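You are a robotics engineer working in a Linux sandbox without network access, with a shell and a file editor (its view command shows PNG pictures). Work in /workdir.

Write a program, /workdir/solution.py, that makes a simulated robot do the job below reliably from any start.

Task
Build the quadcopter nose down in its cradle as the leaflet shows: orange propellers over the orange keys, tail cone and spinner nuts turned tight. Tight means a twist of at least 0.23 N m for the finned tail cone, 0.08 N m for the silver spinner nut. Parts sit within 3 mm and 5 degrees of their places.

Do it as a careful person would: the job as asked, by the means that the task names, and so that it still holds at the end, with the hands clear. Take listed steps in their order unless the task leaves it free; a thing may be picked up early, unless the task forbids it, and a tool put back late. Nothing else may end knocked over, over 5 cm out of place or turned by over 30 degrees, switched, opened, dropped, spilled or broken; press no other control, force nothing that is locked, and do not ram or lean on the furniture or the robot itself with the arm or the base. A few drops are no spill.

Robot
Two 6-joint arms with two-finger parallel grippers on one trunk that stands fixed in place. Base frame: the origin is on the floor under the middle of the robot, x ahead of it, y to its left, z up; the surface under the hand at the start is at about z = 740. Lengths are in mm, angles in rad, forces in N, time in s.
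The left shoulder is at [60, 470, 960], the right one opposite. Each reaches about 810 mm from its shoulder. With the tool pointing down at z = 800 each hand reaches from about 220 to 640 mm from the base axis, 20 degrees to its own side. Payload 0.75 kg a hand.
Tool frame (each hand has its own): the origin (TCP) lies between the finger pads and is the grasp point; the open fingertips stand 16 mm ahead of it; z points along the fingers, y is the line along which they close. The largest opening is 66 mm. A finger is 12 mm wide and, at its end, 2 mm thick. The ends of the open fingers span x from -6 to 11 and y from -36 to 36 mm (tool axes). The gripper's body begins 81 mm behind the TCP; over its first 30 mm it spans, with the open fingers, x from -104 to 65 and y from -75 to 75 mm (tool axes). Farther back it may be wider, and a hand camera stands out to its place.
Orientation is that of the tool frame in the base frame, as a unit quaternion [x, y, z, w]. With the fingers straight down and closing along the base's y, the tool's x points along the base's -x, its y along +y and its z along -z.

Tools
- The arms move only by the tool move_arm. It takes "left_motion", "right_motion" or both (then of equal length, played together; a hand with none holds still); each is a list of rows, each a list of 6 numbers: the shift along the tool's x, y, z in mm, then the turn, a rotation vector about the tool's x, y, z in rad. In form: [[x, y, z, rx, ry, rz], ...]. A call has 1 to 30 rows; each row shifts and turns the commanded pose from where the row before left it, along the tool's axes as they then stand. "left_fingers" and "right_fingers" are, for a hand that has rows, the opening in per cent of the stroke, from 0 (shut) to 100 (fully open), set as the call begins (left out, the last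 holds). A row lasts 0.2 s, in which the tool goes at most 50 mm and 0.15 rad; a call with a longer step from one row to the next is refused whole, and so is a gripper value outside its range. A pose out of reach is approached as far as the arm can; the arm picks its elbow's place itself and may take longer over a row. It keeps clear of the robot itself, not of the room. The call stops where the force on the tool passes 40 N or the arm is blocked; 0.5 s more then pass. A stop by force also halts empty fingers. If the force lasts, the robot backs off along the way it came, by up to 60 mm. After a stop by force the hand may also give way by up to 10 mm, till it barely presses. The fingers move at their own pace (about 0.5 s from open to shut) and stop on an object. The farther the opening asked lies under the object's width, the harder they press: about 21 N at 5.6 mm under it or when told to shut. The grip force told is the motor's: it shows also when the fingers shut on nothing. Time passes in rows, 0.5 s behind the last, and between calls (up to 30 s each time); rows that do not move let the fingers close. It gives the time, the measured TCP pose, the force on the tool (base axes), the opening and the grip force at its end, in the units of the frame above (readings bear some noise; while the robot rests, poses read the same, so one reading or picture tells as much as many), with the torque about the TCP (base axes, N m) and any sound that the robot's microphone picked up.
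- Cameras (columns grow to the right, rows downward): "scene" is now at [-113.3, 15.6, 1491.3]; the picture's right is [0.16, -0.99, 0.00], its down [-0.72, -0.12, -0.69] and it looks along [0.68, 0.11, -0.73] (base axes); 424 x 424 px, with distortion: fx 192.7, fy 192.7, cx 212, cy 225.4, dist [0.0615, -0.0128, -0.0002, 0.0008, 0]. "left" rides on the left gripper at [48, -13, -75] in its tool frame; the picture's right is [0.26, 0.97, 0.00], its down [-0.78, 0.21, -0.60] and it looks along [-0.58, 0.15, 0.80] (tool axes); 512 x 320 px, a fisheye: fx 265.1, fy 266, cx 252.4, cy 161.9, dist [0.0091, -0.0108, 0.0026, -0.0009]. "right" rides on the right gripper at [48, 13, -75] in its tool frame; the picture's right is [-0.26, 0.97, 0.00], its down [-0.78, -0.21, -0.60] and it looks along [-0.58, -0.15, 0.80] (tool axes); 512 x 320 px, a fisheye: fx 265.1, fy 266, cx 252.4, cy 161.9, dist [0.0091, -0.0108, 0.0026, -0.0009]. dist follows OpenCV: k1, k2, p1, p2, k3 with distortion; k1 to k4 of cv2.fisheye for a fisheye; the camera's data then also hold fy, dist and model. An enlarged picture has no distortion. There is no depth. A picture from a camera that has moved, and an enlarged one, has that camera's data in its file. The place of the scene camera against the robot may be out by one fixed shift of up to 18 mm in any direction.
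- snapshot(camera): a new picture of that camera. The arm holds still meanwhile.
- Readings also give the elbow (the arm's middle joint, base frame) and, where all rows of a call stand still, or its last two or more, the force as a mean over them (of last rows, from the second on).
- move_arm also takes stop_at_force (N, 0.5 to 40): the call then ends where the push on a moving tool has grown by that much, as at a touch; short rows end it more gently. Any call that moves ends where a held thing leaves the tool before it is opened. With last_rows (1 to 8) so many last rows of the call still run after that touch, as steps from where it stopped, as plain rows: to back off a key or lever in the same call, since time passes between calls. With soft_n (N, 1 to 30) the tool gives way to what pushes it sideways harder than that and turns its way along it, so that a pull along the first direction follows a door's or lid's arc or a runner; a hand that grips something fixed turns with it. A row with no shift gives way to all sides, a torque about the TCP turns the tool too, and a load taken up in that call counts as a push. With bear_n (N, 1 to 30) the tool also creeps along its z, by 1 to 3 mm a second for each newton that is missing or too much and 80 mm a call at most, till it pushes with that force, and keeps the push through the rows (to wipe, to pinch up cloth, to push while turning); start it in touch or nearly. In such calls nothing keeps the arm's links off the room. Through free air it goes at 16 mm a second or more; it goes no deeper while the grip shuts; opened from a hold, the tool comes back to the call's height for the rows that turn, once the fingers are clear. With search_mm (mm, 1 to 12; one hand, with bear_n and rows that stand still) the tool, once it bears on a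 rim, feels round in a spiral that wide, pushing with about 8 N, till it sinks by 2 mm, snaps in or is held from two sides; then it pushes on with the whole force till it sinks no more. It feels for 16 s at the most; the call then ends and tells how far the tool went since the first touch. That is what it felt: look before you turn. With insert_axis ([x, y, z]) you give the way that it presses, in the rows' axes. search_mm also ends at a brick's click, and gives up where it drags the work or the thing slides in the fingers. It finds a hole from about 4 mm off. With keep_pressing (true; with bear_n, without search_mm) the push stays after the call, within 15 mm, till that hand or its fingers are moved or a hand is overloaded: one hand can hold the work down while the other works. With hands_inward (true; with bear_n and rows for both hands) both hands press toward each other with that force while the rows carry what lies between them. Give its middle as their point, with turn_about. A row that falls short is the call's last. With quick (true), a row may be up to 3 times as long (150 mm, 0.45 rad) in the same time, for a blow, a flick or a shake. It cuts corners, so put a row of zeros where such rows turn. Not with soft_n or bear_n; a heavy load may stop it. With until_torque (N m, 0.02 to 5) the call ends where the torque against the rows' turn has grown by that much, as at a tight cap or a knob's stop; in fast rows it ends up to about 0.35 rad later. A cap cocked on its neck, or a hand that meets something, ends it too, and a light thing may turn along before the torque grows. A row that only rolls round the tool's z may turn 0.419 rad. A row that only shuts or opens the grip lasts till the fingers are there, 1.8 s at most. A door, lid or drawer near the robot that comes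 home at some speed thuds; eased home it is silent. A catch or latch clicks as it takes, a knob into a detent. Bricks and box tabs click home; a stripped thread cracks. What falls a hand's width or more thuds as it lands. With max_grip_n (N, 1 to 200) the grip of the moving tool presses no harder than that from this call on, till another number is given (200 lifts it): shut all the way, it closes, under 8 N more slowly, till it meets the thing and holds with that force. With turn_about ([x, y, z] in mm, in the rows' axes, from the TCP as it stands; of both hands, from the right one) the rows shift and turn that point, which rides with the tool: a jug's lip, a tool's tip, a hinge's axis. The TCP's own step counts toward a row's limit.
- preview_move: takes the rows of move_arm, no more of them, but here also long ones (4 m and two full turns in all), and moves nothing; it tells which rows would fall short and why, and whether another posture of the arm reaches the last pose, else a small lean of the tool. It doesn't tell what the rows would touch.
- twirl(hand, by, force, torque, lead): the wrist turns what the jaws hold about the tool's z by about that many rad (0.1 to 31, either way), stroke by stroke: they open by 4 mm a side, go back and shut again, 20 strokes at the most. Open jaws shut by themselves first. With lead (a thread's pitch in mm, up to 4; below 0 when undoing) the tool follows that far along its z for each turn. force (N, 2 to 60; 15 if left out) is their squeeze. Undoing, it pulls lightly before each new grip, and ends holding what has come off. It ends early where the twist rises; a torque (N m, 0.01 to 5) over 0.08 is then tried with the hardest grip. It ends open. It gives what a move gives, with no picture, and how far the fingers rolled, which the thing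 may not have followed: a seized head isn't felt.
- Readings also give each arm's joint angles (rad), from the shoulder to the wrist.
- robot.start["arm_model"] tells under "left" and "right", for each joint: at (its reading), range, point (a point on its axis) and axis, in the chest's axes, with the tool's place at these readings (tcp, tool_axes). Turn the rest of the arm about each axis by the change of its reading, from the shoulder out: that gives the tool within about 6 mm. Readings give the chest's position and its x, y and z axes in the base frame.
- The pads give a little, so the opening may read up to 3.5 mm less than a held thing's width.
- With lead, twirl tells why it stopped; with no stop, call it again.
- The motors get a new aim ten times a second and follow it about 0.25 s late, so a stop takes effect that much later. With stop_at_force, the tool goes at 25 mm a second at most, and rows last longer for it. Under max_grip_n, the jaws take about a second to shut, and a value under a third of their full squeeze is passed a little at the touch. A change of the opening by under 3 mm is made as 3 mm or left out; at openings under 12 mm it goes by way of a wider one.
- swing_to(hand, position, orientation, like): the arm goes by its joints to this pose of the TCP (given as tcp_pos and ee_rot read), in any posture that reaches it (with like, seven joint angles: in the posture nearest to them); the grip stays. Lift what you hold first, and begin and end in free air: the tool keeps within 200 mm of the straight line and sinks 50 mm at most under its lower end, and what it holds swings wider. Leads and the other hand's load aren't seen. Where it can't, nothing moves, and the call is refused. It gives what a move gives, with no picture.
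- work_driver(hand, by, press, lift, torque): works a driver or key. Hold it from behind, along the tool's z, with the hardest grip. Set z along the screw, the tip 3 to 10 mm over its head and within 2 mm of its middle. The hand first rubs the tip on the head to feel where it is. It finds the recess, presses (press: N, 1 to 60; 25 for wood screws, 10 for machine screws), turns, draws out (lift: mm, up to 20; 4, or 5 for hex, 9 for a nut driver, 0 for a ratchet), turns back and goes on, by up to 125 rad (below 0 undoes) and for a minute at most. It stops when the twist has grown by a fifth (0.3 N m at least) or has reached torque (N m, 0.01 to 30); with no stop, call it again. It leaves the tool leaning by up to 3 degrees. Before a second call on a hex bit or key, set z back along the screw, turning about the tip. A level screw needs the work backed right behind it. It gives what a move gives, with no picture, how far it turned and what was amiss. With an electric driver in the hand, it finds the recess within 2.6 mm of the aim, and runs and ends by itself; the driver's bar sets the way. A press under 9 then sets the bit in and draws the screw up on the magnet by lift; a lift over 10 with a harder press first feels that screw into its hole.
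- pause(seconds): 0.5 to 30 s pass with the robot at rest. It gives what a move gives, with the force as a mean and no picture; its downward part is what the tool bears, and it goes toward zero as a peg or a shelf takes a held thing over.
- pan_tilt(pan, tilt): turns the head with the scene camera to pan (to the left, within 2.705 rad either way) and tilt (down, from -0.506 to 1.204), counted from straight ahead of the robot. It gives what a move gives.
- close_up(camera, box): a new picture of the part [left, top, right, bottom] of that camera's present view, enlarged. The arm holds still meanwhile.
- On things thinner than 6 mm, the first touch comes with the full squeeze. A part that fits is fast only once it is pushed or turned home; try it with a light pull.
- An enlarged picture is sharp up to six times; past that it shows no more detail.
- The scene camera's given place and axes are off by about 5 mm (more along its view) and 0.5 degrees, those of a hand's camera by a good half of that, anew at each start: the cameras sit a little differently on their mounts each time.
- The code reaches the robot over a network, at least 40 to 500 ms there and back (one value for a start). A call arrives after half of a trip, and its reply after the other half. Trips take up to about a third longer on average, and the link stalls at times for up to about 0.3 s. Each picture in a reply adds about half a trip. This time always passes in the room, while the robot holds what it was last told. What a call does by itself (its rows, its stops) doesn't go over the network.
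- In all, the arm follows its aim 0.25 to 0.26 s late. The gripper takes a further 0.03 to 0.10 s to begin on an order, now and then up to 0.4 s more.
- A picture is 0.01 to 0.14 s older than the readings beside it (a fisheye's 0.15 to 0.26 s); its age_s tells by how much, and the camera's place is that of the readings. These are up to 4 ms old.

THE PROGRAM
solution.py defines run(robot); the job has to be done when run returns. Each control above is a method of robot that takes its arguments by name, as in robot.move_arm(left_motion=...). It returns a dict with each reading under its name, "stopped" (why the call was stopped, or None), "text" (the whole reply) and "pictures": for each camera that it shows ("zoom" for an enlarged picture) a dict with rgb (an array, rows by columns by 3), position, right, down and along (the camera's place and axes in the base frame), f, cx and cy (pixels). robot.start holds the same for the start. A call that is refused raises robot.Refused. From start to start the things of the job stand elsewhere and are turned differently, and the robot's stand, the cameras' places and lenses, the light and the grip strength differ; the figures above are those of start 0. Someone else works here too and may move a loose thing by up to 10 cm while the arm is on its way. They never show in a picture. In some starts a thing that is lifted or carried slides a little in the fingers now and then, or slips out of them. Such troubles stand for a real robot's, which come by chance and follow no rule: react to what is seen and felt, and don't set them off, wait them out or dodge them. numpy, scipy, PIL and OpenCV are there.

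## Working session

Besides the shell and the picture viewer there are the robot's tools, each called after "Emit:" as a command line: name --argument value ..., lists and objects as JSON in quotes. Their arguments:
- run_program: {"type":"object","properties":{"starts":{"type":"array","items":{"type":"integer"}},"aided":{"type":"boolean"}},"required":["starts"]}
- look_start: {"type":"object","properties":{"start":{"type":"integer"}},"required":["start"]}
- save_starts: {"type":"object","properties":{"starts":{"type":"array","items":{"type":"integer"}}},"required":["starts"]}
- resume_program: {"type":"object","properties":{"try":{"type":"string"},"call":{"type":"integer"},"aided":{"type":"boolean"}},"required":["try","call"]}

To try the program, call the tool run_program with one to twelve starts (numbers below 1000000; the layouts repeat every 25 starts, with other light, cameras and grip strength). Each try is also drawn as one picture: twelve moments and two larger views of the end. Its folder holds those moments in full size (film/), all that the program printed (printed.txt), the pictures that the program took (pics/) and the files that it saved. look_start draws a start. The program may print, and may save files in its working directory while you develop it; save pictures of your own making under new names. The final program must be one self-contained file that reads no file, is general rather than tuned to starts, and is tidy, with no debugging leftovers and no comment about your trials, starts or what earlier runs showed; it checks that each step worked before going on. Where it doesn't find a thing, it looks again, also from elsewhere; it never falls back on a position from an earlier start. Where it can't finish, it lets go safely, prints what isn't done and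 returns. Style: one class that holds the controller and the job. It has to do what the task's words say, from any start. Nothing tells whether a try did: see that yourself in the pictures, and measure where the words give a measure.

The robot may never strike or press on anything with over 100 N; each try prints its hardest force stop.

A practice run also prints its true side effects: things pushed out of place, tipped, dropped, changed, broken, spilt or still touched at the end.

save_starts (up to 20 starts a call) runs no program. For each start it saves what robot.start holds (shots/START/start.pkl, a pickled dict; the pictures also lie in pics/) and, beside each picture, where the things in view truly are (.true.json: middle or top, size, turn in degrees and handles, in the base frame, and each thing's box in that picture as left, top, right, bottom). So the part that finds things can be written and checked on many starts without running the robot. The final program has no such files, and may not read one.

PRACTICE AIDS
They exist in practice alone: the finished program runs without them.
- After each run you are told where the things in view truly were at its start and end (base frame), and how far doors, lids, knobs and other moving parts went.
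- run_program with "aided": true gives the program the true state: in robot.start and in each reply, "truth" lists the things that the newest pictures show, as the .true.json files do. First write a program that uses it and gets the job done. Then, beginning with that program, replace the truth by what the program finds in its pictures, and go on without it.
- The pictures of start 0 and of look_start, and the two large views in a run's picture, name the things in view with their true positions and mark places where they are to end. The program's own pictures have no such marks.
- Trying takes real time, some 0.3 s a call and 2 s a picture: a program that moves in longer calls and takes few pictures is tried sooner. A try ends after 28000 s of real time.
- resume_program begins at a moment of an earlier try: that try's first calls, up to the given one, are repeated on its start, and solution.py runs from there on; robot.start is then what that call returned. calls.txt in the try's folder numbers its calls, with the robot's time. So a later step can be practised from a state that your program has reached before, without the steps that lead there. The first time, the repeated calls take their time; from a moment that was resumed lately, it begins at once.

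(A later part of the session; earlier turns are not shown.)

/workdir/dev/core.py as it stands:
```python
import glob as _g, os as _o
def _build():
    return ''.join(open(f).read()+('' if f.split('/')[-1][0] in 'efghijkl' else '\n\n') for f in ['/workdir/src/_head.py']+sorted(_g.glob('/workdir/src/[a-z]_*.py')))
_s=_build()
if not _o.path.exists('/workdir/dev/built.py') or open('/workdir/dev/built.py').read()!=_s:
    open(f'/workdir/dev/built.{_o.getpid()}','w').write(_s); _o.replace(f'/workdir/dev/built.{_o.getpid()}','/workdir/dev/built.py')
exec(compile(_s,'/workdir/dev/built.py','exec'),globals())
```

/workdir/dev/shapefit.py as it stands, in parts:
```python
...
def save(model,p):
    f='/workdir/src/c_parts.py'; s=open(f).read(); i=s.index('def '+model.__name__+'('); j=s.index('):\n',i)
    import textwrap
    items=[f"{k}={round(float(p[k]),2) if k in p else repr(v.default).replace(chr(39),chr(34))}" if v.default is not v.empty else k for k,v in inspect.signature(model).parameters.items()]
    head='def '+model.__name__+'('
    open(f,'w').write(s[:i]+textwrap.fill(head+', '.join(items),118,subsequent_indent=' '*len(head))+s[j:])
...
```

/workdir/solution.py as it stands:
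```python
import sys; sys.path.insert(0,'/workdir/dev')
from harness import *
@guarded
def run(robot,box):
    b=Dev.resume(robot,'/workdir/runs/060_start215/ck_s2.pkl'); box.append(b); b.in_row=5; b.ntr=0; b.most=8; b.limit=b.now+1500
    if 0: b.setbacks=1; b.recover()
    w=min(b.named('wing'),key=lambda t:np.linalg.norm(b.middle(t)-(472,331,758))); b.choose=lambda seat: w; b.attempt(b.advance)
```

View /workdir/v/m61c.png

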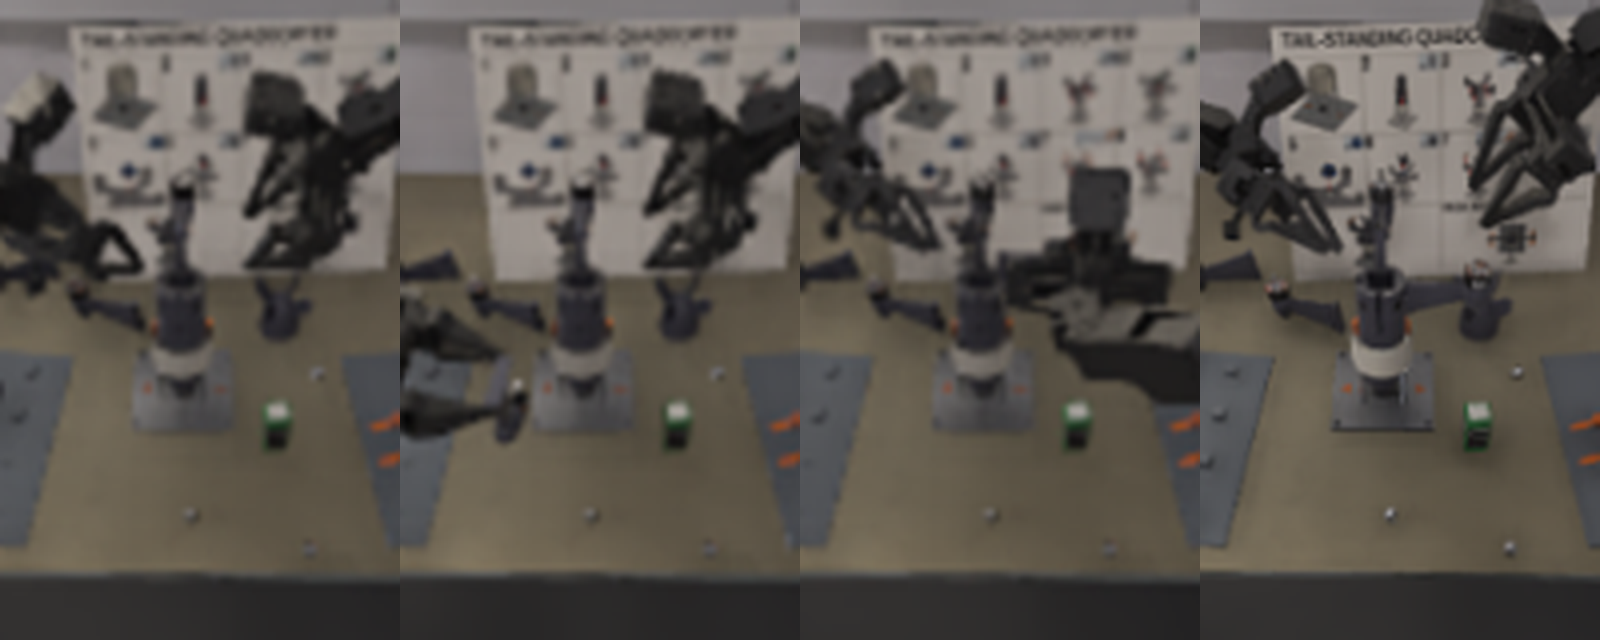

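```bash
cd /workdir/runs; python3 -c "
from PIL import Image
import glob
W=Image.new('RGB',(800,640))
for i,n in enumerate([sorted(glob.glob('060_start215/film/*'))[-1],'061_start215/film/08_389s.png']):
    print(n); im=Image.open(n).crop((270,90,370,250)).resize((400,640),Image.LANCZOS); W.paste(im,(i*400,0))
W.save('/workdir/v/m61d.png')
"; cd /workdir; cat src/k_screw.py
```

```text
060_start215/film/11_389s.png
061_start215/film/08_389s.png

    # ---- turning

    def swing(self, arm, T, track, start, end, wait=0, drift=0 * Z, **options):
        """Swings the tool round the axis of T from one heading of a track to another, after `wait` rows for the fingers."""
        shares = np.r_[np.zeros(wait), eased(np.linalg.norm(gap(track(start), track(end))[3:]) / 0.12)]
        tools = pose(p=np.outer(shares, drift)) @ T @ track(start + (end - start) * shares)
        path = inverse(arm.hand, tools @ inv(arm.pose))
        if (np.isinf(self.strain(arm, path, GIVE + 0.03)).any()
                or np.abs(np.diff(path, axis=0, prepend=[self.joints(arm)])).max() > 1):
            raise Setback(f"the {arm.hand} arm does not reach")
        return self.follow(arm, path, **options)

    def twist_in(self, reply, arm, T):
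        """The twist that the wrist feels about the upright axis through T."""
        lever = (self.where(arm) - T)[:3, 3] / 1000
        return (reply[arm.hand + "_wrist_torque"] + np.cross(lever, reply[arm.hand + "_ft_force"]))[2]

    @staticmethod
    def thread_left(seat):
        """By how much the part has yet to be turned till it is home."""
        return 2 * np.pi * KINDS[seat.kind].drop / KINDS[seat.kind].pitch - seat.turned

    def first_turn(self, arm, seat):
        """Starts the held part on its thread."""
        self.park(self.other(arm))
        T, headings = self.seat_pose(seat), np.arange(0, -0.75, -0.1)
        grasp = inv(T) @ self.where(arm)
        costs = self.hold_costs(arm, T @ pose(rz(headings)) @ grasp, round(arm.grip_width), 0, self.obstacles(but=[arm.held]))
        end = headings[max((np.maximum.accumulate(costs[1:]) < 5).sum(), int(np.isfinite(costs[1])))]
        self.swing(arm, T @ shift(0, 0, end * KINDS[seat.kind].pitch / (2 * np.pi) - 0.7), about_z(grasp), 0, end, free=False)

    def twist_cone(self, seat):
        """Grips the cone between its fins and turns it on. Gives the twist at which it stayed behind the hand, or 0."""
        thing, grasps, lead = seat.part, grasps_of("cone"), KINDS["cone"].pitch / (2 * np.pi)
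        left = max(self.thread_left(seat), 0)
        angles = np.arange(0, left + 0.45, 0.13)[:16]
        holds = self.options(thing, self.where(thing) @ pose(rz(-angles)), self.obstacles(but=[thing]), 0, 15)
        costs = np.maximum.accumulate(holds, axis=1) + np.where(grasps.costs < LOOSE, grasps.costs, np.inf)
        worth = (5 * angles - 20 * (angles < 0.2))[:, None, None] - costs - self.rng.uniform(0, self.setbacks, costs.shape)
        if np.isinf(worth.max()):
            raise Setback("no hand can turn the cone")
        side, last, turn, number = np.unravel_index(worth.argmax(), worth.shape)
        arm, angle, behind, twist = self.arms[side], 0, 0, 0
        self.park(self.other(arm))
        self.grip(arm, thing, turn, number)
        self.shaken(thing)
        self.look(arm.camera, thing, self.base(seat))
        T, before = self.seat_pose(seat), self.where(thing)
        grasp = inv(T) @ self.where(arm)
        while angle < angles[last] and behind < 0.06:
            by = min(max(left - 0.17 - angle, 0.05), angles[last] - angle + 0.01)
            axis = T @ shift(0, 0, -lead * min(angle + by, left))
            twist = self.twist_in(self.swing(arm, axis, about_z(grasp), -angle, -angle - by, free=False), arm, axis)
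            angle += by
            thing.pose = thing.pose @ pose(rz(-by), (0, 0, -lead * by))
            self.loosen(thing, spread(0.3, (0.3, 0.3, 2 + 10 * by)))
            self.shaken(self.base(seat))
            if not self.look(arm.camera, thing, slack=spread(1, (1, 1, 10))):
                break
            behind = wrap(angle + gap(before, self.where(thing))[5])
            self.say(f'   twist {57.3 * angle:.1f} behind {57.3 * behind:.1f}', self.last[arm.hand + '_wrist_torque'], arm.opening, f'{twist:.2f}')  # DEV
        self.set_fingers(arm, STROKE)
        self.back_off(arm)
        return twist if behind >= 0.06 else 0

    def screw_cone(self, seat):
        """Turns the cone till it stops, and sees that it is down and has come to the end of its thread."""
        twist = 0
        for tried in range(10):
            height = self.gauge(seat, 0.3).height
            seat.turned = -gap(self.seat_pose(seat), self.where(seat.part))[5]
            if twist > CONE_TWIST + TWIST_NOISE and height < 2 and self.thread_left(seat) < 0.1 * tried:
                print(f"The cone is tight, at {twist:.2f} N m.")
                return
            if height > KINDS["cone"].drop + 2:
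                self.press(seat)
            else:
                twist = self.twist_cone(seat)
        raise Setback("the cone does not get tight")

    def ease(self, arm, tools, obstacles):
        """How well, from 0 to 1, the arm can take its open fingers through each of these successive poses."""
        q = inverse(arm.hand, tools)
        eases = (np.isfinite(self.strain(arm, q)) * (np.abs(np.gradient(q, axis=0)).max(1) < 0.25)
                 * np.interp(q[:, 2] - arm.errors[2] - STRETCHED, (0, 0.01, 0.12, 0.3), (0, 0.15, 0.6, 1)))
        spare = self.clearance(arm, q[eases > 0], obstacles, 8, NUT_OPENING)
        eases[eases > 0] *= np.interp(spare, (1, 3, 8), (0, 0.15, 1)) ** (1 + 0.2 * self.setbacks)
        return eases

    def best_arc(self, seat, but=(), ghosts=(), stiff=False):
        """The hand, the track and the range of headings that turn a nut best in one stroke, what that is worth,
        and a heading in that range at which the hand can come and go. For a stiff nut the tool may roll widely."""
        T, best, pace = self.seat_pose(seat, 1), SimpleNamespace(worth=0), np.radians(2.5)
        obstacles = self.obstacles(but=[*but, *(each.part for each in self.seats if each.on is seat.on)], ghosts=ghosts)
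        lengths = np.arange(64)
        runs = (np.arange(144)[:, None] + lengths) % 144

        @functools.cache
        def all_round(side, tilt, roll):
            return self.ease(self.arms[side], T @ nut_grasps(pace * np.arange(144), tilt, roll), obstacles)

        for (tilt, rock, roll), (side, arm) in itertools.product(NUT_HOLDS, enumerate(self.arms)):
            if (rock or roll) and best.worth > 0.3:
                break
            if roll > 4 and not stiff:
                continue
            turns = pace * lengths + np.radians(2 * roll) * np.cos(np.radians(tilt))
            gains = (np.maximum(turns - (NUT_SLIDE if stiff else NUT_SLACK), turns / 20) * (1 - abs(tilt) / 190)
                     * (1 - abs(rock) / 70 - roll ** 0.5 / 15) * self.rng.uniform(0.9 ** self.setbacks, 1) * (lengths > 1))
            last, middle, first = eases = [all_round(side, tilt + k * rock, -k * roll) for k in (-1, 0, 1)]
            hopes = gains * np.min([np.minimum.accumulate(np.max(eases, 0)[runs], 1), last[runs[:, 0 * lengths]],
                                    middle[runs[:, lengths // 2]], first[runs]], axis=0)
            for end, length in zip(*np.unravel_index(np.argsort(-hopes, axis=None)[:8], hopes.shape)):
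                if hopes[end, length] <= best.worth:
                    break
                headings = pace * np.arange(end, end + length + 1)
                track = nut_track(headings[0], pace * length, tilt, rock, roll)
                worth = gains[length] * self.ease(arm, T @ track(headings), obstacles).min()
                backed = inverse(arm.hand, T @ track(headings) @ shift(0, 0, -28))
                spare, strain = self.clearance(arm, backed, obstacles, 14, NUT_OPENING), self.strain(arm, backed)
                merits = np.where(spare > 1, spare - 3 * strain, -np.inf)
                if worth > best.worth and np.isfinite(merits.max()):
                    best = SimpleNamespace(worth=worth, arm=arm, track=track, start=headings[-1], end=headings[0],
                                           gate=headings[merits.argmax()])
                    best.hold = tilt, rock, roll  # DEV
        return best

    def spin_costs(self, thing, seat):
        """What each way round of the part costs later on: the cone's fins may leave little room at the farthest nut."""
        part = KINDS[seat.kind]
        if seat.kind != "cone":
            return np.zeros(len(part.spins))
        nut = max((each for each in self.seats if each.kind == "nut"), key=self.remoteness)
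        poses = self.seat_pose(seat) @ part.spins[:len(part.spins) // len(part.turns)]
        costs = np.array([0.4 / max(self.best_arc(nut, [thing], [(thing.shape, T)]).worth, 0.03) for T in poses])
        self.say('spin costs', costs)  # DEV
        return np.tile(costs - costs.min(), len(part.turns))

    def nut_axis(self, seat):
        """Where the nut should stand by the count of its turns."""
        return self.seat_pose(seat, KINDS["nut"].pitch / (2 * np.pi) * max(self.thread_left(seat), 0))

    def wind_back(self, seat, arc, length):
        """Takes the open fingers back round the nut, to begin a stroke of at most that length; gives where it may end."""
        arm, nut, wing, headings = arc.arm, seat.part, self.base(seat), np.linspace(arc.end, arc.start, 30)
        elbows = inverse(arm.hand, self.nut_axis(seat) @ arc.track(headings))[:, 2] - arm.errors[2]
        headings = headings[elbows > STRETCHED - 0.03]
        if len(headings) < 10:
            raise Setback(f"the {arm.hand} arm does not reach")
        start = min(headings[0] + length, headings[-1])
        self.swing(arm, self.nut_axis(seat), arc.track, arc.heading, start, 2, opening=NUT_OPENING)
        arc.heading = start
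        if len(arc.rises) % 3 == 0:
            self.reset(nut, wing, inv(self.where(wing)) @ self.nut_axis(seat), spread((0.2, 0.2, 0.7), (1, 1, 0.1)))
            self.shaken(wing)
            if [self.look(arm.camera, each) for each in (wing, nut)] == [False, False]:
                raise Setback("the nut is not seen on its motor")
        self.settle(arm, self.nut_axis(seat) @ arc.track(start), (PAD_X, 0, 13), 1.6)
        return headings[0]

    def stroke(self, seat, arc, length, opening=0, marks=1):
        """Makes one stroke with the fingers shut, or with that opening; it also draws the craft to the middle of its play.

        Gives the twist about the nut's axis that the wrist feels at so many marks on the way."""
        arm, end = arc.arm, self.wind_back(seat, arc, length)
        T, before, twists = self.nut_axis(seat), self.where(arm), []
        drift = (np.clip((self.ideal_pose(seat) - self.seat_pose(seat))[:3, 3] / 2, -1.5, 1.5) - 0.5 * Z) / marks
        for k, mark in enumerate(np.linspace(arc.heading, end, marks + 1)[1:]):
            reply = self.swing(arm, pose(p=k * drift - 0.7 * Z) @ T, arc.track, arc.heading, mark, 3 * (k == 0), drift,
                               opening=opening, free=False)
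            arc.heading = mark
            twists.append(self.twist_in(reply, arm, T))
            self.say(f'   {"stroke" if marks == 1 else "mark"} {57.3 * self.thread_left(seat):.0f}', (self.where(arm) - T @ arc.track(mark))[:3, 3], arm.opening, reply[arm.hand + '_wrist_torque'], self.spied('nut', self.middle(seat.part)), f'twist {twists[-1]:.2f}', reply[arm.hand + '_ft_force'])  # DEV
        arc.rises.append((self.where(arm) - T @ arc.track(end))[2, 3])
        if min(arc.rises[-2:]) > 6:
            raise Setback(f"the {arm.hand} hand is kept from the nut")
        if not opening:
            if not 11.5 < arm.opening < 18:
                raise Setback("the fingers missed the nut")
            turn = np.angle(complex(*before[:2, 1]) / complex(*self.where(arm)[:2, 1]))
            seat.turned += max(turn - NUT_SLACK / 2 * (turn < 0.4), 0.05)
        return twists

    def feel_nut(self, seat, arc):
        """The twist that the nut takes. The fingers slide round a tight one, and it bears most before they pass a corner;
        strokes with open fingers show what the joints' friction adds to the reading."""
        idle = np.mean([self.stroke(seat, arc, 0.9, NUT_OPENING, 4) for _ in range(2)], axis=0)
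        twists = np.mean([self.stroke(seat, arc, 0.9, 0, 4) for _ in range(3)], axis=0) - idle
        self.say('feel', twists, 'idle', idle)  # DEV
        return twists.max()

    def tightness(self, seat, arc):
        """The twist that the nut takes if it is surely tight, else 0. A reading with little to spare has to be borne out."""
        twist = self.feel_nut(seat, arc)
        if TWIST_NOISE < twist - NUT_TWIST < 3 * TWIST_NOISE:
            twist = self.feel_nut(seat, arc)
        return twist if twist - NUT_TWIST > TWIST_NOISE else 0

    def twist_nut(self, seat):
        """Runs the nut down its thread and on, by a turn at most. Gives the twist at which it is tight, or 0."""
        arc = self.best_arc(seat, stiff=self.thread_left(seat) < 0)
        if not arc.worth:
            raise Setback("no hand can turn the nut")
        arm, arc.heading, arc.rises = arc.arm, arc.gate, [0] * 3
        self.say('arc', arm.hand, arc.hold, np.degrees([arc.start, arc.end, arc.gate]), np.degrees(seat.turned), arc.worth)  # DEV
        self.park(self.other(arm))
        self.reach(arm, self.nut_axis(seat) @ arc.track(arc.gate) @ shift(0, 0, -28), NUT_OPENING)
        self.look(arm.camera, self.base(seat), seat.part)
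        self.slide(arm, self.nut_axis(seat) @ arc.track(arc.gate))
        goal, twists, felt, twist = min(self.thread_left(seat), 0) - 2 * np.pi, [], 0, 0
        while not twist and self.thread_left(seat) > goal:
            twists += self.stroke(seat, arc, max(self.thread_left(seat) - 1, 0.9))
            self.setbacks *= len(twists) != 8
            harder = min(twists[-2:]) > np.median(twists) + 0.06
            if len(twists) > felt + 3 and self.thread_left(seat) < (5 * np.pi if harder else -0.3):
                felt, twist = len(twists), self.tightness(seat, arc)
        self.swing(arm, self.nut_axis(seat), arc.track, arc.heading, arc.gate, 2, opening=NUT_OPENING)
        self.back_off(arm, 28)
        return twist

    def screw_nut(self, seat):
        """Turns the nut till it is seen to be down and felt to be tight, or has stayed behind the fingers for three turns.

        Its height keeps the count of its turns right."""
        part, twist = KINDS["nut"], 0
        for _ in range(10):
            height = self.gauge(seat, 0.25).height
            if height < 1.5 and (twist or self.thread_left(seat) < -6 * np.pi):
                print(f"A nut is tight, at {twist:.2f} N m." if twist else "A nut is down and turns no farther.")
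                return
            seen = 2 * np.pi * (part.drop + 0.4 - height) / part.pitch
            seat.turned = np.clip(seat.turned, seen - 2 * np.pi, np.inf if height < 1.5 else seen + np.pi)
            twist = self.twist_nut(seat)
        raise Setback("the nut does not get tight")

    def spied(self, *details):   # DEV
        pass   # DEV
```

View /workdir/v/m61d.png

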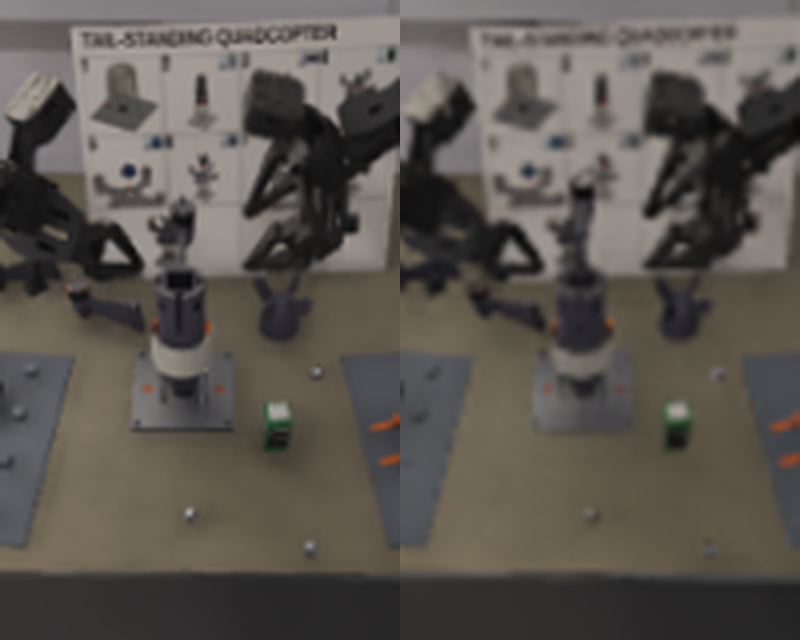

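```bash
cd /workdir/runs; for d in 058_* 059_*; do echo $d $(stat -c %y $d/solution.py | cut -c12-19) $(ls -tr --time-style=+%T -l $d/pics | sed -n 2p | awk '{print $6}') $(stat -c %y $d/film.png | cut -c12-19) $(tail -1 $d/calls.txt); done; cat /workdir/src/c_zkinds.py
```

```text
058_start202 03:37:24 00:00:00 00:00:00 1656 2805.0 s close_up
058_start203 03:36:45 00:00:00 00:00:00 1710 3033.8 s close_up
058_start204 03:36:48 00:00:00 00:00:00 1817 2856.0 s close_up
058_start205 03:37:22 00:00:00 00:00:00 1898 2732.8 s close_up
058_start207 03:36:50 00:00:00 00:00:00 1626 2568.6 s close_up
058_start208 03:37:56 00:00:00 00:00:00 1740 2778.4 s close_up
058_start209 03:36:50 00:00:00 00:00:00 1933 3056.7 s close_up
058_start212 03:37:19 00:00:00 00:00:00 1794 2693.6 s close_up
058_start213 03:37:52 00:00:00 00:00:00 2118 4038.1 s close_up
058_start221 03:37:30 00:00:00 00:00:00 2256 3809.7 s close_up
059_start206 05:18:33 00:00:00 00:00:00 2017 3008.6 s close_up
059_start214 05:18:56 00:00:00 00:00:00 2030 3067.0 s close_up
059_start215 05:19:37 00:00:00 00:00:00 1231 1642.7 s close_up
059_start216 05:18:34 00:00:00 00:00:00 1611 2907.2 s close_up
059_start218 05:19:41 00:00:00 00:00:00 3356 4619.1 s close_up
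059_start219 05:19:04 00:00:00 00:00:00 1614 2881.2 s close_up
059_start220 05:19:01 00:00:00 00:00:00 524 645.4 s close_up
059_start223 05:18:35 00:00:00 00:00:00 2006 2992.2 s close_up
059_start238 05:19:01 00:00:00 00:00:00 1346 1716.4 s close_up
059_start246 05:18:36 00:00:00 00:00:00 3601 4989.6 s close_up
# ---------------------------------------------------------------- how the parts are held and where they go

PAD_X, FINGERTIP = 3.1, 16.0      # the middle of the fingertips in the tool's axes
SPARE = 12.0      # by how much the fingers open wider than the part
LOOSE = 1.5      # the cost of a grasp that will do to carry a part, but not to fit it


def pinches(point, headings, width, depth, cost=0.0, tilts=48, frame=np.eye(3)):
    """Grasps that close level, along each heading, on a point `depth` behind the fingertips, from all round."""
    turns = frame @ rz(np.asarray(headings, float) - np.pi / 2)[:, None] @ ry(np.arange(tilts) * 2 * np.pi / tilts)
    return [(T, width, cost, depth) for T in (pose(turns, point) @ shift(-PAD_X, 0, depth - FINGERTIP)).reshape(-1, 4, 4)]


def pokes(point):
    """Poses in which the lowest edge of the shut fingertips touches the point from above."""
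    tilts = np.radians([-60, -45, -30, -15, 15, 30, 45, 60])
    edges = pose(p=np.outer(4.9 * np.sign(tilts), X) + (PAD_X, 0, FINGERTIP))
    return (pose(rz(EVERY_WAY)[:, None] @ ry(np.pi - tilts), point) @ inv(edges)).reshape(-1, 4, 4)


def nut_grasps(headings, tilts, rolls):
    turns = rz(headings) @ ry(np.radians(180 + tilts)) @ rz(np.radians(rolls))
    return pose(turns, 7.5 * Z + turns[..., 2] * (2.5, 2.5, 0)) @ shift(-PAD_X, 0, 3 - FINGERTIP)


def nut_track(end, length, tilt, rock, roll):
    """The grasps, by heading, of a stroke in which the tool rocks and rolls."""
    def track(headings):
        share = 2 * (headings - end) / length - 1
        return nut_grasps(headings, tilt + rock * share, -roll * share)

    return track


def about_z(grasp):
    """The track of a grasp that goes round the z axis: its poses by heading."""
    return lambda headings: pose(rz(headings)) @ grasp


def kind(model, turns=1, grasps=(), spins=1, **more):
    """`turns` is the part's symmetry, and `spins` how many ways round it fits; the grasps are those of one sector."""
    turns, spins = (pose(rz(np.arange(count) * 2 * np.pi / count)) for count in (turns, spins))
    return SimpleNamespace(**{"model": model, "turns": turns, "spins": spins, "grasps": grasps,
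                              "swivel": np.pi, "pitch": 0, "play": 0, "flip": None, **more})


def play(point, mm, degrees):
    """The covariance of a pose that is loose about a point."""
    A = adjoint(pose(p=point))
    return A @ spread(mm, degrees) @ A.T


ACROSS = (np.pi / 2, -np.pi / 2)

# In the part's own axes:
#   weight: its centre                          rests: the directions that may point down on the table
#   lead: the point that enters first           stable: what it costs to put it down on the first of these
#   top: where to push it home                  stroke: how far above its seat it begins to enter
#   pitch: that of its thread                   drop: how far above its seat it may be let go
#   play: how loosely it sits                   hover: the height above the seat's mouth from which it comes
#   keys: its orange points                     flip: a turn that only its colours betray
KINDS = {
    "cradle": kind(
        (cradle_model,), 2, rests=[-Z], flip=pose(rz(np.pi / 2)), keys=mirrored(circle(2.5, 7.6, 12) + 46.5 * X, 0)),
    "fuselage": kind(
        (fuselage_model,), 2,
        [g for z in (-16, -32, -70, -108) for g in pinches((0, 0, z), EVERY_WAY[:12], 56, 12, tilts=24)],
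        weight=(0, 0, -80), rests=[Z, Y, (0.7, 0.7, 0), (-0.7, 0.7, 0)], stable=(0,), lead=(0, 0, -101), stroke=28,
        drop=2, hover=85, spins=2, top=(15, 15, 0), play=play((0, 0, -85), (0.2, 0.2, 0.4), 0.7), flip=pose(rz(np.pi / 2)),
        keys=mirrored([(x, y, z) for x, y in ((31, 3), (33, 1)) for z in range(-95, -60, 6)], 0, 1)),
    "wing": kind(
        (wing_model,), 1,
        [g for x in (-66, -58, -48, -38, -28) for g in pinches((x, 0, -18), ACROSS, 9, 3)]
        + pinches((0, 0, 7), EVERY_WAY, 28.8, 6, 1.4, 24) + pinches((0, 0, -8), EVERY_WAY, 27.6, 6, LOOSE, 24)
        + [g for x, z, width in ((-34, -17.3, 32), (-55, -21, 39.5))
           for g in pinches((x, 0, z), ACROSS, width, 3, LOOSE, frame=ry(-0.167) @ rx(np.pi / 2))]
        + pinches((-79, 0, -25.1), ACROSS, 50.2, 3, LOOSE, 24, rx(np.pi / 2)),
        weight=(-20, 0, -5), rests=[(-0.092, 0.996, 0), (-0.092, -0.996, 0), (0.15, 0, -0.989)], stable=(0, 0),
        lead=(-84.5, 0, -50.2), stroke=50.2, drop=32, hover=15, top=(-81, 0, 0),
        play=play((-84, 0, -25), 0.4, (0.6, 0.6, 2))),
    "pack": kind(
        (pack_model,), 4,
        [g for z in (12, 31, 49, 56)
         for g in pinches((0, 0, z), [0], 30.4, 5) + pinches((0, 0, z), [np.pi / 4], 39.7, 4, LOOSE)],
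        weight=(0, 0, 30), rests=[-Z, X, Z], stable=(0, 0, 0), lead=(0, 0, 0), stroke=70, drop=35, hover=20, spins=4,
        top=(0, 0, 61.3), flip=pose(rx(np.pi), 61.3 * Z)),
    "controller": kind(
        (controller_model,), 4,
        pinches((0, 0, 20), [0], 27.6, 4) + pinches((0, 0, 9.5), EVERY_WAY[:6], 46, 3, LOOSE),
        weight=(0, 0, 10), rests=[-Z, Z], stable=(0,), lead=(0, 0, 0), stroke=8.3, drop=0, hover=20, spins=4,
        top=(0, 0, 25.6)),
    "cone": kind(
        (cone_model,), 4,
        pinches((0, 0, 14), EVERY_WAY[:6], 55.5, 7) + pinches((0, 0, 22), EVERY_WAY[:6], 53, 6, 0.8)
        + pinches((35, 0, 59), ACROSS, 3, 3, LOOSE),
        weight=(0, 0, 25), rests=[-Z, (1, 1, -0.12)], stable=(0,), lead=(0, 0, 0), stroke=17.5, drop=3, hover=20, spins=24,
        top=(0, 0, 55), pitch=12),
    **{colour + " propeller": kind(
        (propeller_model, hand), 2,
        pinches((0, 0, 3.4), [np.pi / 2], 13.7, 3) + pinches((0, 0, 6), [np.pi / 2], 13.7, 3, 1.2, 96)
        + pinches((0, 0, 3.1), ACROSS, 6.2, 2, LOOSE, 12, rx(np.pi / 2)),
        weight=(0, 0, 3), rests=[-Z, Z, Y], stable=(0,), lead=(0, 0, 0), stroke=14.3, drop=5, hover=20, spins=24,
        top=(10, 0, 5)) for colour, hand in (("orange", 1), ("white", -1))},
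    "nut": kind(
        (nut_model,), 24,
        pinches((0, 0, 6), [0], 16, 3) + pinches((0, 0, 8), [0], 16, 3, 0.5),
        weight=(0, 0, 7), rests=[-Z, X], stable=(0, 4), lead=(0, 0, 0), stroke=7.1, drop=4.8, hover=20, spins=24,
        top=(0, 0, 5), pitch=0.8),
    "tray": kind((tray_model,), 2, rests=[-Z]),
    "rack": kind((rack_model,), rests=[-Z]),
    "leaflet": kind((leaflet_model,), rests=[-Z], swivel=0.4),
    "bin": kind((bin_model,), rests=[-Z], swivel=0.4),
    "spool": kind((spool_model,), 24, rests=[-Z]),
    "post": kind((post_model,))}

# Ways to hold a nut for turning, in degrees: the tool's tilt and, where the room is scant, by how much it rocks and rolls
# either way in the course of a stroke.
NUT_HOLDS = [(tilt, rock, roll) for rock, roll in itertools.product((0, 3, -3, 6, -6, 9, -9), (0, 4, 9, 14))
             for tilt in (0, 10, 20, 30, 36, *range(42, 73, 3)) if tilt > 40 or rock == roll == 0 for tilt in {tilt, -tilt}]
NUT_OPENING = 28.0
NUT_TWIST, CONE_TWIST = 0.08, 0.23      # N m, when tight
TWIST_NOISE = 0.03      # N m, of a twist that is felt at the wrist
NUT_SLACK = 0.15      # by so much the shutting fingers may turn the nut back, onto its flats
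NUT_SLIDE = 0.35      # in strokes shorter than this the fingers only slide back onto the flats of a stiff nut

# What there is to find, in the order of the search: how many, and which tint they have over what share of them.
STOCK = {"leaflet": (1, "pale", 0.5), "cradle": (1, "grey", 0.3), "rack": (1, "grey", 0.7), "tray": (1, "grey", 0.6),
         "bin": (1, "blue", 0.5), "spool": (1, "dark", 0.4),
         "fuselage": (1, "dark", 0.6), "pack": (1, "green", 0.15), "controller": (1, "blue", 0.4), "cone": (1, "dark", 0.7),
         "wing": (4, "dark", 0.45), "orange propeller": (2, "orange", 0.45), "white propeller": (2, "white", 0.35),
         "nut": (4, "shiny", 0.08)}
PARTS = [name for name in STOCK if KINDS[name].grasps]
STEPS = {"fuselage": 2, "wing": 3, "pack": 4, "controller": 5, "cone": 6, "orange propeller": 7, "white propeller": 7,
         "nut": 8}      # as on the leaflet


def table_spots(pitch, reach):
    """A grid of the places (x, y) that lie within that reach of a shoulder."""
    spots = np.mgrid[205:60 + reach:pitch, 20 - reach:reach - 20:pitch].reshape(2, -1).T
    return spots[cdist(spots, [shoulder(hand)[:2] for hand in HANDS]).min(1) < reach]


def resting(name, down):
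    """The pose of a part that rests on z = 0 with that direction down, and its middle over the origin."""
    shape, R = shape_of(*KINDS[name].model), aim(0, -np.asarray(down), (1, 0.001, 0.001))[:3, :3].T
    return pose(R, np.r_[-R[:2] @ shape.middle, -(shape.corners @ R[2]).min()])


@functools.cache
def grasps_of(name):
    """All grasps of a part that leave it room between the fingers, as arrays (turns, grasps of a sector)."""
    part = KINDS[name]
    poses, widths, costs, depths = map(np.array, zip(*part.grasps))
    body, fits = gather([(shape_of(*part.model), np.eye(4))]), np.ones(len(poses), bool)
    for width in np.unique(widths):
        i = widths == width
        fits[i] = ((room(fingers_shape(round(width + 3)), poses[i], body, 1) > 0.4)
                   & (np.minimum(*(room(shape_of(palm_model, side), poses[i], body, 5) for side in (1, -1))) > 4))
        for back in (0, 12, 24, 40):
            fits[i] &= room(fingers_shape(round(min(width + SPARE, STROKE))), poses[i] @ shift(0, 0, -back), body, 3) > 2
    return SimpleNamespace(poses=part.turns[:, None] @ poses[fits], widths=widths[fits], costs=costs[fits], depths=depths[fits])
```

```bash
cd /workdir; python3 dev/build.py /workdir/solution.py; wc solution.py; cp solution.py /tmp/final_C.py; cp -r src /tmp/src_C; cd dev; export OPENBLAS_NUM_THREADS=1; (timeout 300 python3 mock.py 3 > /tmp/mock3.txt 2>&1 &) ; timeout 300 python3 mock.py 13 > /tmp/mock13.txt 2>&1; tail -8 /tmp/mock3.txt /tmp/mock13.txt | cut -c1-200
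```

```text
unused defs ['__init__']
unused names ['_']
unused attrs []
missing self. set()
undefined {'Builder', 'error'}
2833 lines; longest 130 False
  2832  18757 155888 solution.py
tail: option used in invalid context -- 8
```

```bash
for f in /tmp/mock3.txt /tmp/mock13.txt; do tail -n 8 $f | cut -c1-200; echo; done; cd /workdir; grep -n "DEV\|open(\|import " solution.py; python3 -c "
import ast;ast.parse(open('/workdir/solution.py').read());print('ok')"; cat dev/mock.py | head -80
```

```text
[2702s cpu92 c874]    mark -304 [-0.03  0.   -0.21] 14.659551103799345 [0, 0, 0.2] [] twist 0.20 [0, 0, 0]
[2703s cpu92 c875]    mark -304 [-0.04  0.01  0.06] 15.110195565003965 [0, 0, 0.2] [] twist 0.20 [0, 0, 0]
[2705s cpu92 c876]    mark -304 [ 0.11 -0.17  0.33] 14.479942566974517 [0, 0, 0.2] [] twist 0.20 [0, 0, 0]
[2705s cpu92 c876] feel [0.15 0.15 0.15 0.15] idle [0.05 0.05 0.05 0.05]
[2730s cpu93 c882] gauge True nut [ 0. -0.  0.] rot [ 0. -0.  0.]
A nut is tight, at 0.15 N m.
The quadcopter is built.
END 3 2745.300000000002 92.432130104

[3024s cpu99 c1004]    mark -304 [-0.07 -0.02 -0.43] 14.697050463046537 [0, 0, 0.2] [] twist 0.20 [0, 0, 0]
[3026s cpu99 c1005]    mark -304 [-0.07 -0.02 -0.26] 15.072694652046657 [0, 0, 0.2] [] twist 0.20 [0, 0, 0]
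[3028s cpu99 c1006]    mark -304 [-0.09 -0.04 -0.08] 14.442439520539347 [0, 0, 0.2] [] twist 0.20 [0, 0, 0]
[3028s cpu99 c1006] feel [0.15 0.15 0.15 0.15] idle [0.05 0.05 0.05 0.05]
[3052s cpu100 c1012] gauge True nut [0. 0. 0.] rot [ 0. -0.  0.]
A nut is tight, at 0.15 N m.
The quadcopter is built.
END 13 3063.9999999999964 100.044831349

10:import contextlib
11:import functools
12:import itertools
13:from types import SimpleNamespace
15:import cv2
16:import numpy as np
17:from scipy.sparse.csgraph import dijkstra
18:from scipy.spatial import ConvexHull
19:from scipy.spatial.distance import cdist
20:from scipy.spatial.transform import Rotation
ok
"""Offline dry run: the world is what the program believes; the robot is kinematic with sag and backlash."""
from harness import *
class Refused(Exception): pass
class Mock:
    Refused=Refused
    def __init__(s,b):
        s.b=b; s.t=getattr(b,'now',0); s.cmd={}; s.q={}; s.open={}; s.force={}; s.width={}; s.tz=0
        for a in b.arms:
            s.q[a.hand]=inverse(a.hand,a.read); s.cmd[a.hand]=a.command if a.command is not None else a.read; s.open[a.hand]=a.opening; s.force[a.hand]=0; s.width[a.hand]=a.grip_width if a.held else 0
    def go(s,h):
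        q=inverse(h,s.cmd[h]); q=q+SAG*weight_torques(h,q)
        s.q[h]=np.clip(s.q[h],q-FRICTION,q+FRICTION)
    def reply(s):
        r=dict(time=s.t,text='',stopped=None)
        for h in HANDS:
            T=forward(h,s.q[h]); r.update({h+'_tcp_pos':T[:3,3].tolist(),h+'_ee_rot':Rotation.from_matrix(T[:3,:3]).as_quat().tolist(),h+'_grip_width':s.open[h],h+'_gripper_force':s.force[h],h+'_ft_force':[0,0,0],h+'_wrist_torque':[0,0,s.tz]})
        return r
    def swing_to(s,hand,position,orientation,like):
        s.cmd[hand]=pose(Rotation.from_quat(orientation).as_matrix(),position); s.go(hand); s.t+=1.5; return s.reply()
    def move_arm(s,**k):
        import json; json.dumps(k)
        for h in HANDS:
            if h+'_motion' not in k: continue
            rows=np.array(k[h+'_motion'],float); assert 1<=len(rows)<=30
            assert np.linalg.norm(rows[:,:3],axis=1).max()<=50 and np.linalg.norm(rows[:,3:],axis=1).max()<=.15,rows
            if h+'_fingers' in k:
                o=k[h+'_fingers']*STROKE/100; assert 0<=k[h+'_fingers']<=100
                s.open[h]=max(o,s.width[h]); s.force[h]=21*(o<s.width[h]+.1)
                if o>s.width[h]+1: s.width[h]=0
            for r in rows: s.cmd[h]=s.cmd[h]@step(r); s.go(h)
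            s.t+=.2*len(rows)+.9
        return s.reply()
class Dry(Dev):
    verbose=0; limit=1e9; in_row=5; most=14
    def checkpoint(s,n): pass
    def look(s,camera,*things,slack=None,least=0.45):
        found=[]
        for thing in things:
            p=apply(s.where(thing),landmarks(thing.shape)); fit=None
            if s.visible(camera,p,[thing]).sum()>=12:
                s.robot.t+=.5
                T=s.relation(camera,thing)[0]
                if thing.kind=='cone' and thing.fitted:
                    seat=[x for x in s.seats if x.part is thing][0]; turned=-gap(s.seat_pose(seat),s.where(thing))[5]; over=wrap(s.thread_left(SimpleNamespace(kind='cone',turned=turned)))
                    if over<0: thing.pose=thing.pose@pose(rz(-over)); T=s.relation(camera,thing)[0]
                s.absorb(camera,thing,T,np.linalg.inv(spread((.15,.15,.6),.3))); thing.oriented=True
                fit=SimpleNamespace(quality=.9,count=200,surprise=1)
            found.append(fit)
        return found[0]
    def grip(s,arm,thing,turn,number):
        f=s.set_fingers
        def sf(a,o,**k):
            if o==0: s.robot.width[a.hand]=grasps_of(thing.kind).widths[number]-1
            return f(a,o,**k)
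        s.set_fingers=sf
        try: super().grip(arm,thing,turn,number)
        finally: del s.set_fingers
    def swing(s,arm,T,track,start,end,wait=0,drift=0*Z,**o):
        if o.get('opening')==0:
            seat=s.next_seat(); d=s.__dict__.setdefault('nuts',{}); a=d.get(seat.number,seat.turned); total=2*np.pi*6
            by=np.angle(complex(*track(start)[:2,1])/complex(*track(end)[:2,1]))-.04
            hand=np.angle(complex(*(T@track(end))[:2,1])); d[seat.number]=min(a+by,total); tight=a+by>total
            ph=(d[seat.number]+hand)%(np.pi/4)-np.pi/8
            s.robot.width[arm.hand]=14.1+(1.1*(1-abs(ph)/(np.pi/8)) if tight else s.rng.uniform(0,1.1)); s.robot.tz=.2 if tight else .05
        else: s.robot.tz=1.5 if s.next_seat().kind=='cone' else .05
        return super().swing(arm,T,track,start,end,wait,drift,**o)
    def scan_table(s): pass
    def take_stock(s):
        for t in s.things: t.sure=True
def world(n):
    b=Dry.resume(None,f'/workdir/dev/worlds/{n}.pkl'); vars(b).pop('cradle',None); b.robot=Mock(b); b.seats=[]
    for t in b.things: t.oriented=True
    return b
if __name__=='__main__':
    for a in sys.argv[1:]:
        t0=time.process_time()
        if a.isdigit():
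            b=world(a); b.build()
        else:
            b=Dry.resume(None,a); b.robot=Mock(b); b.ntr=0
```

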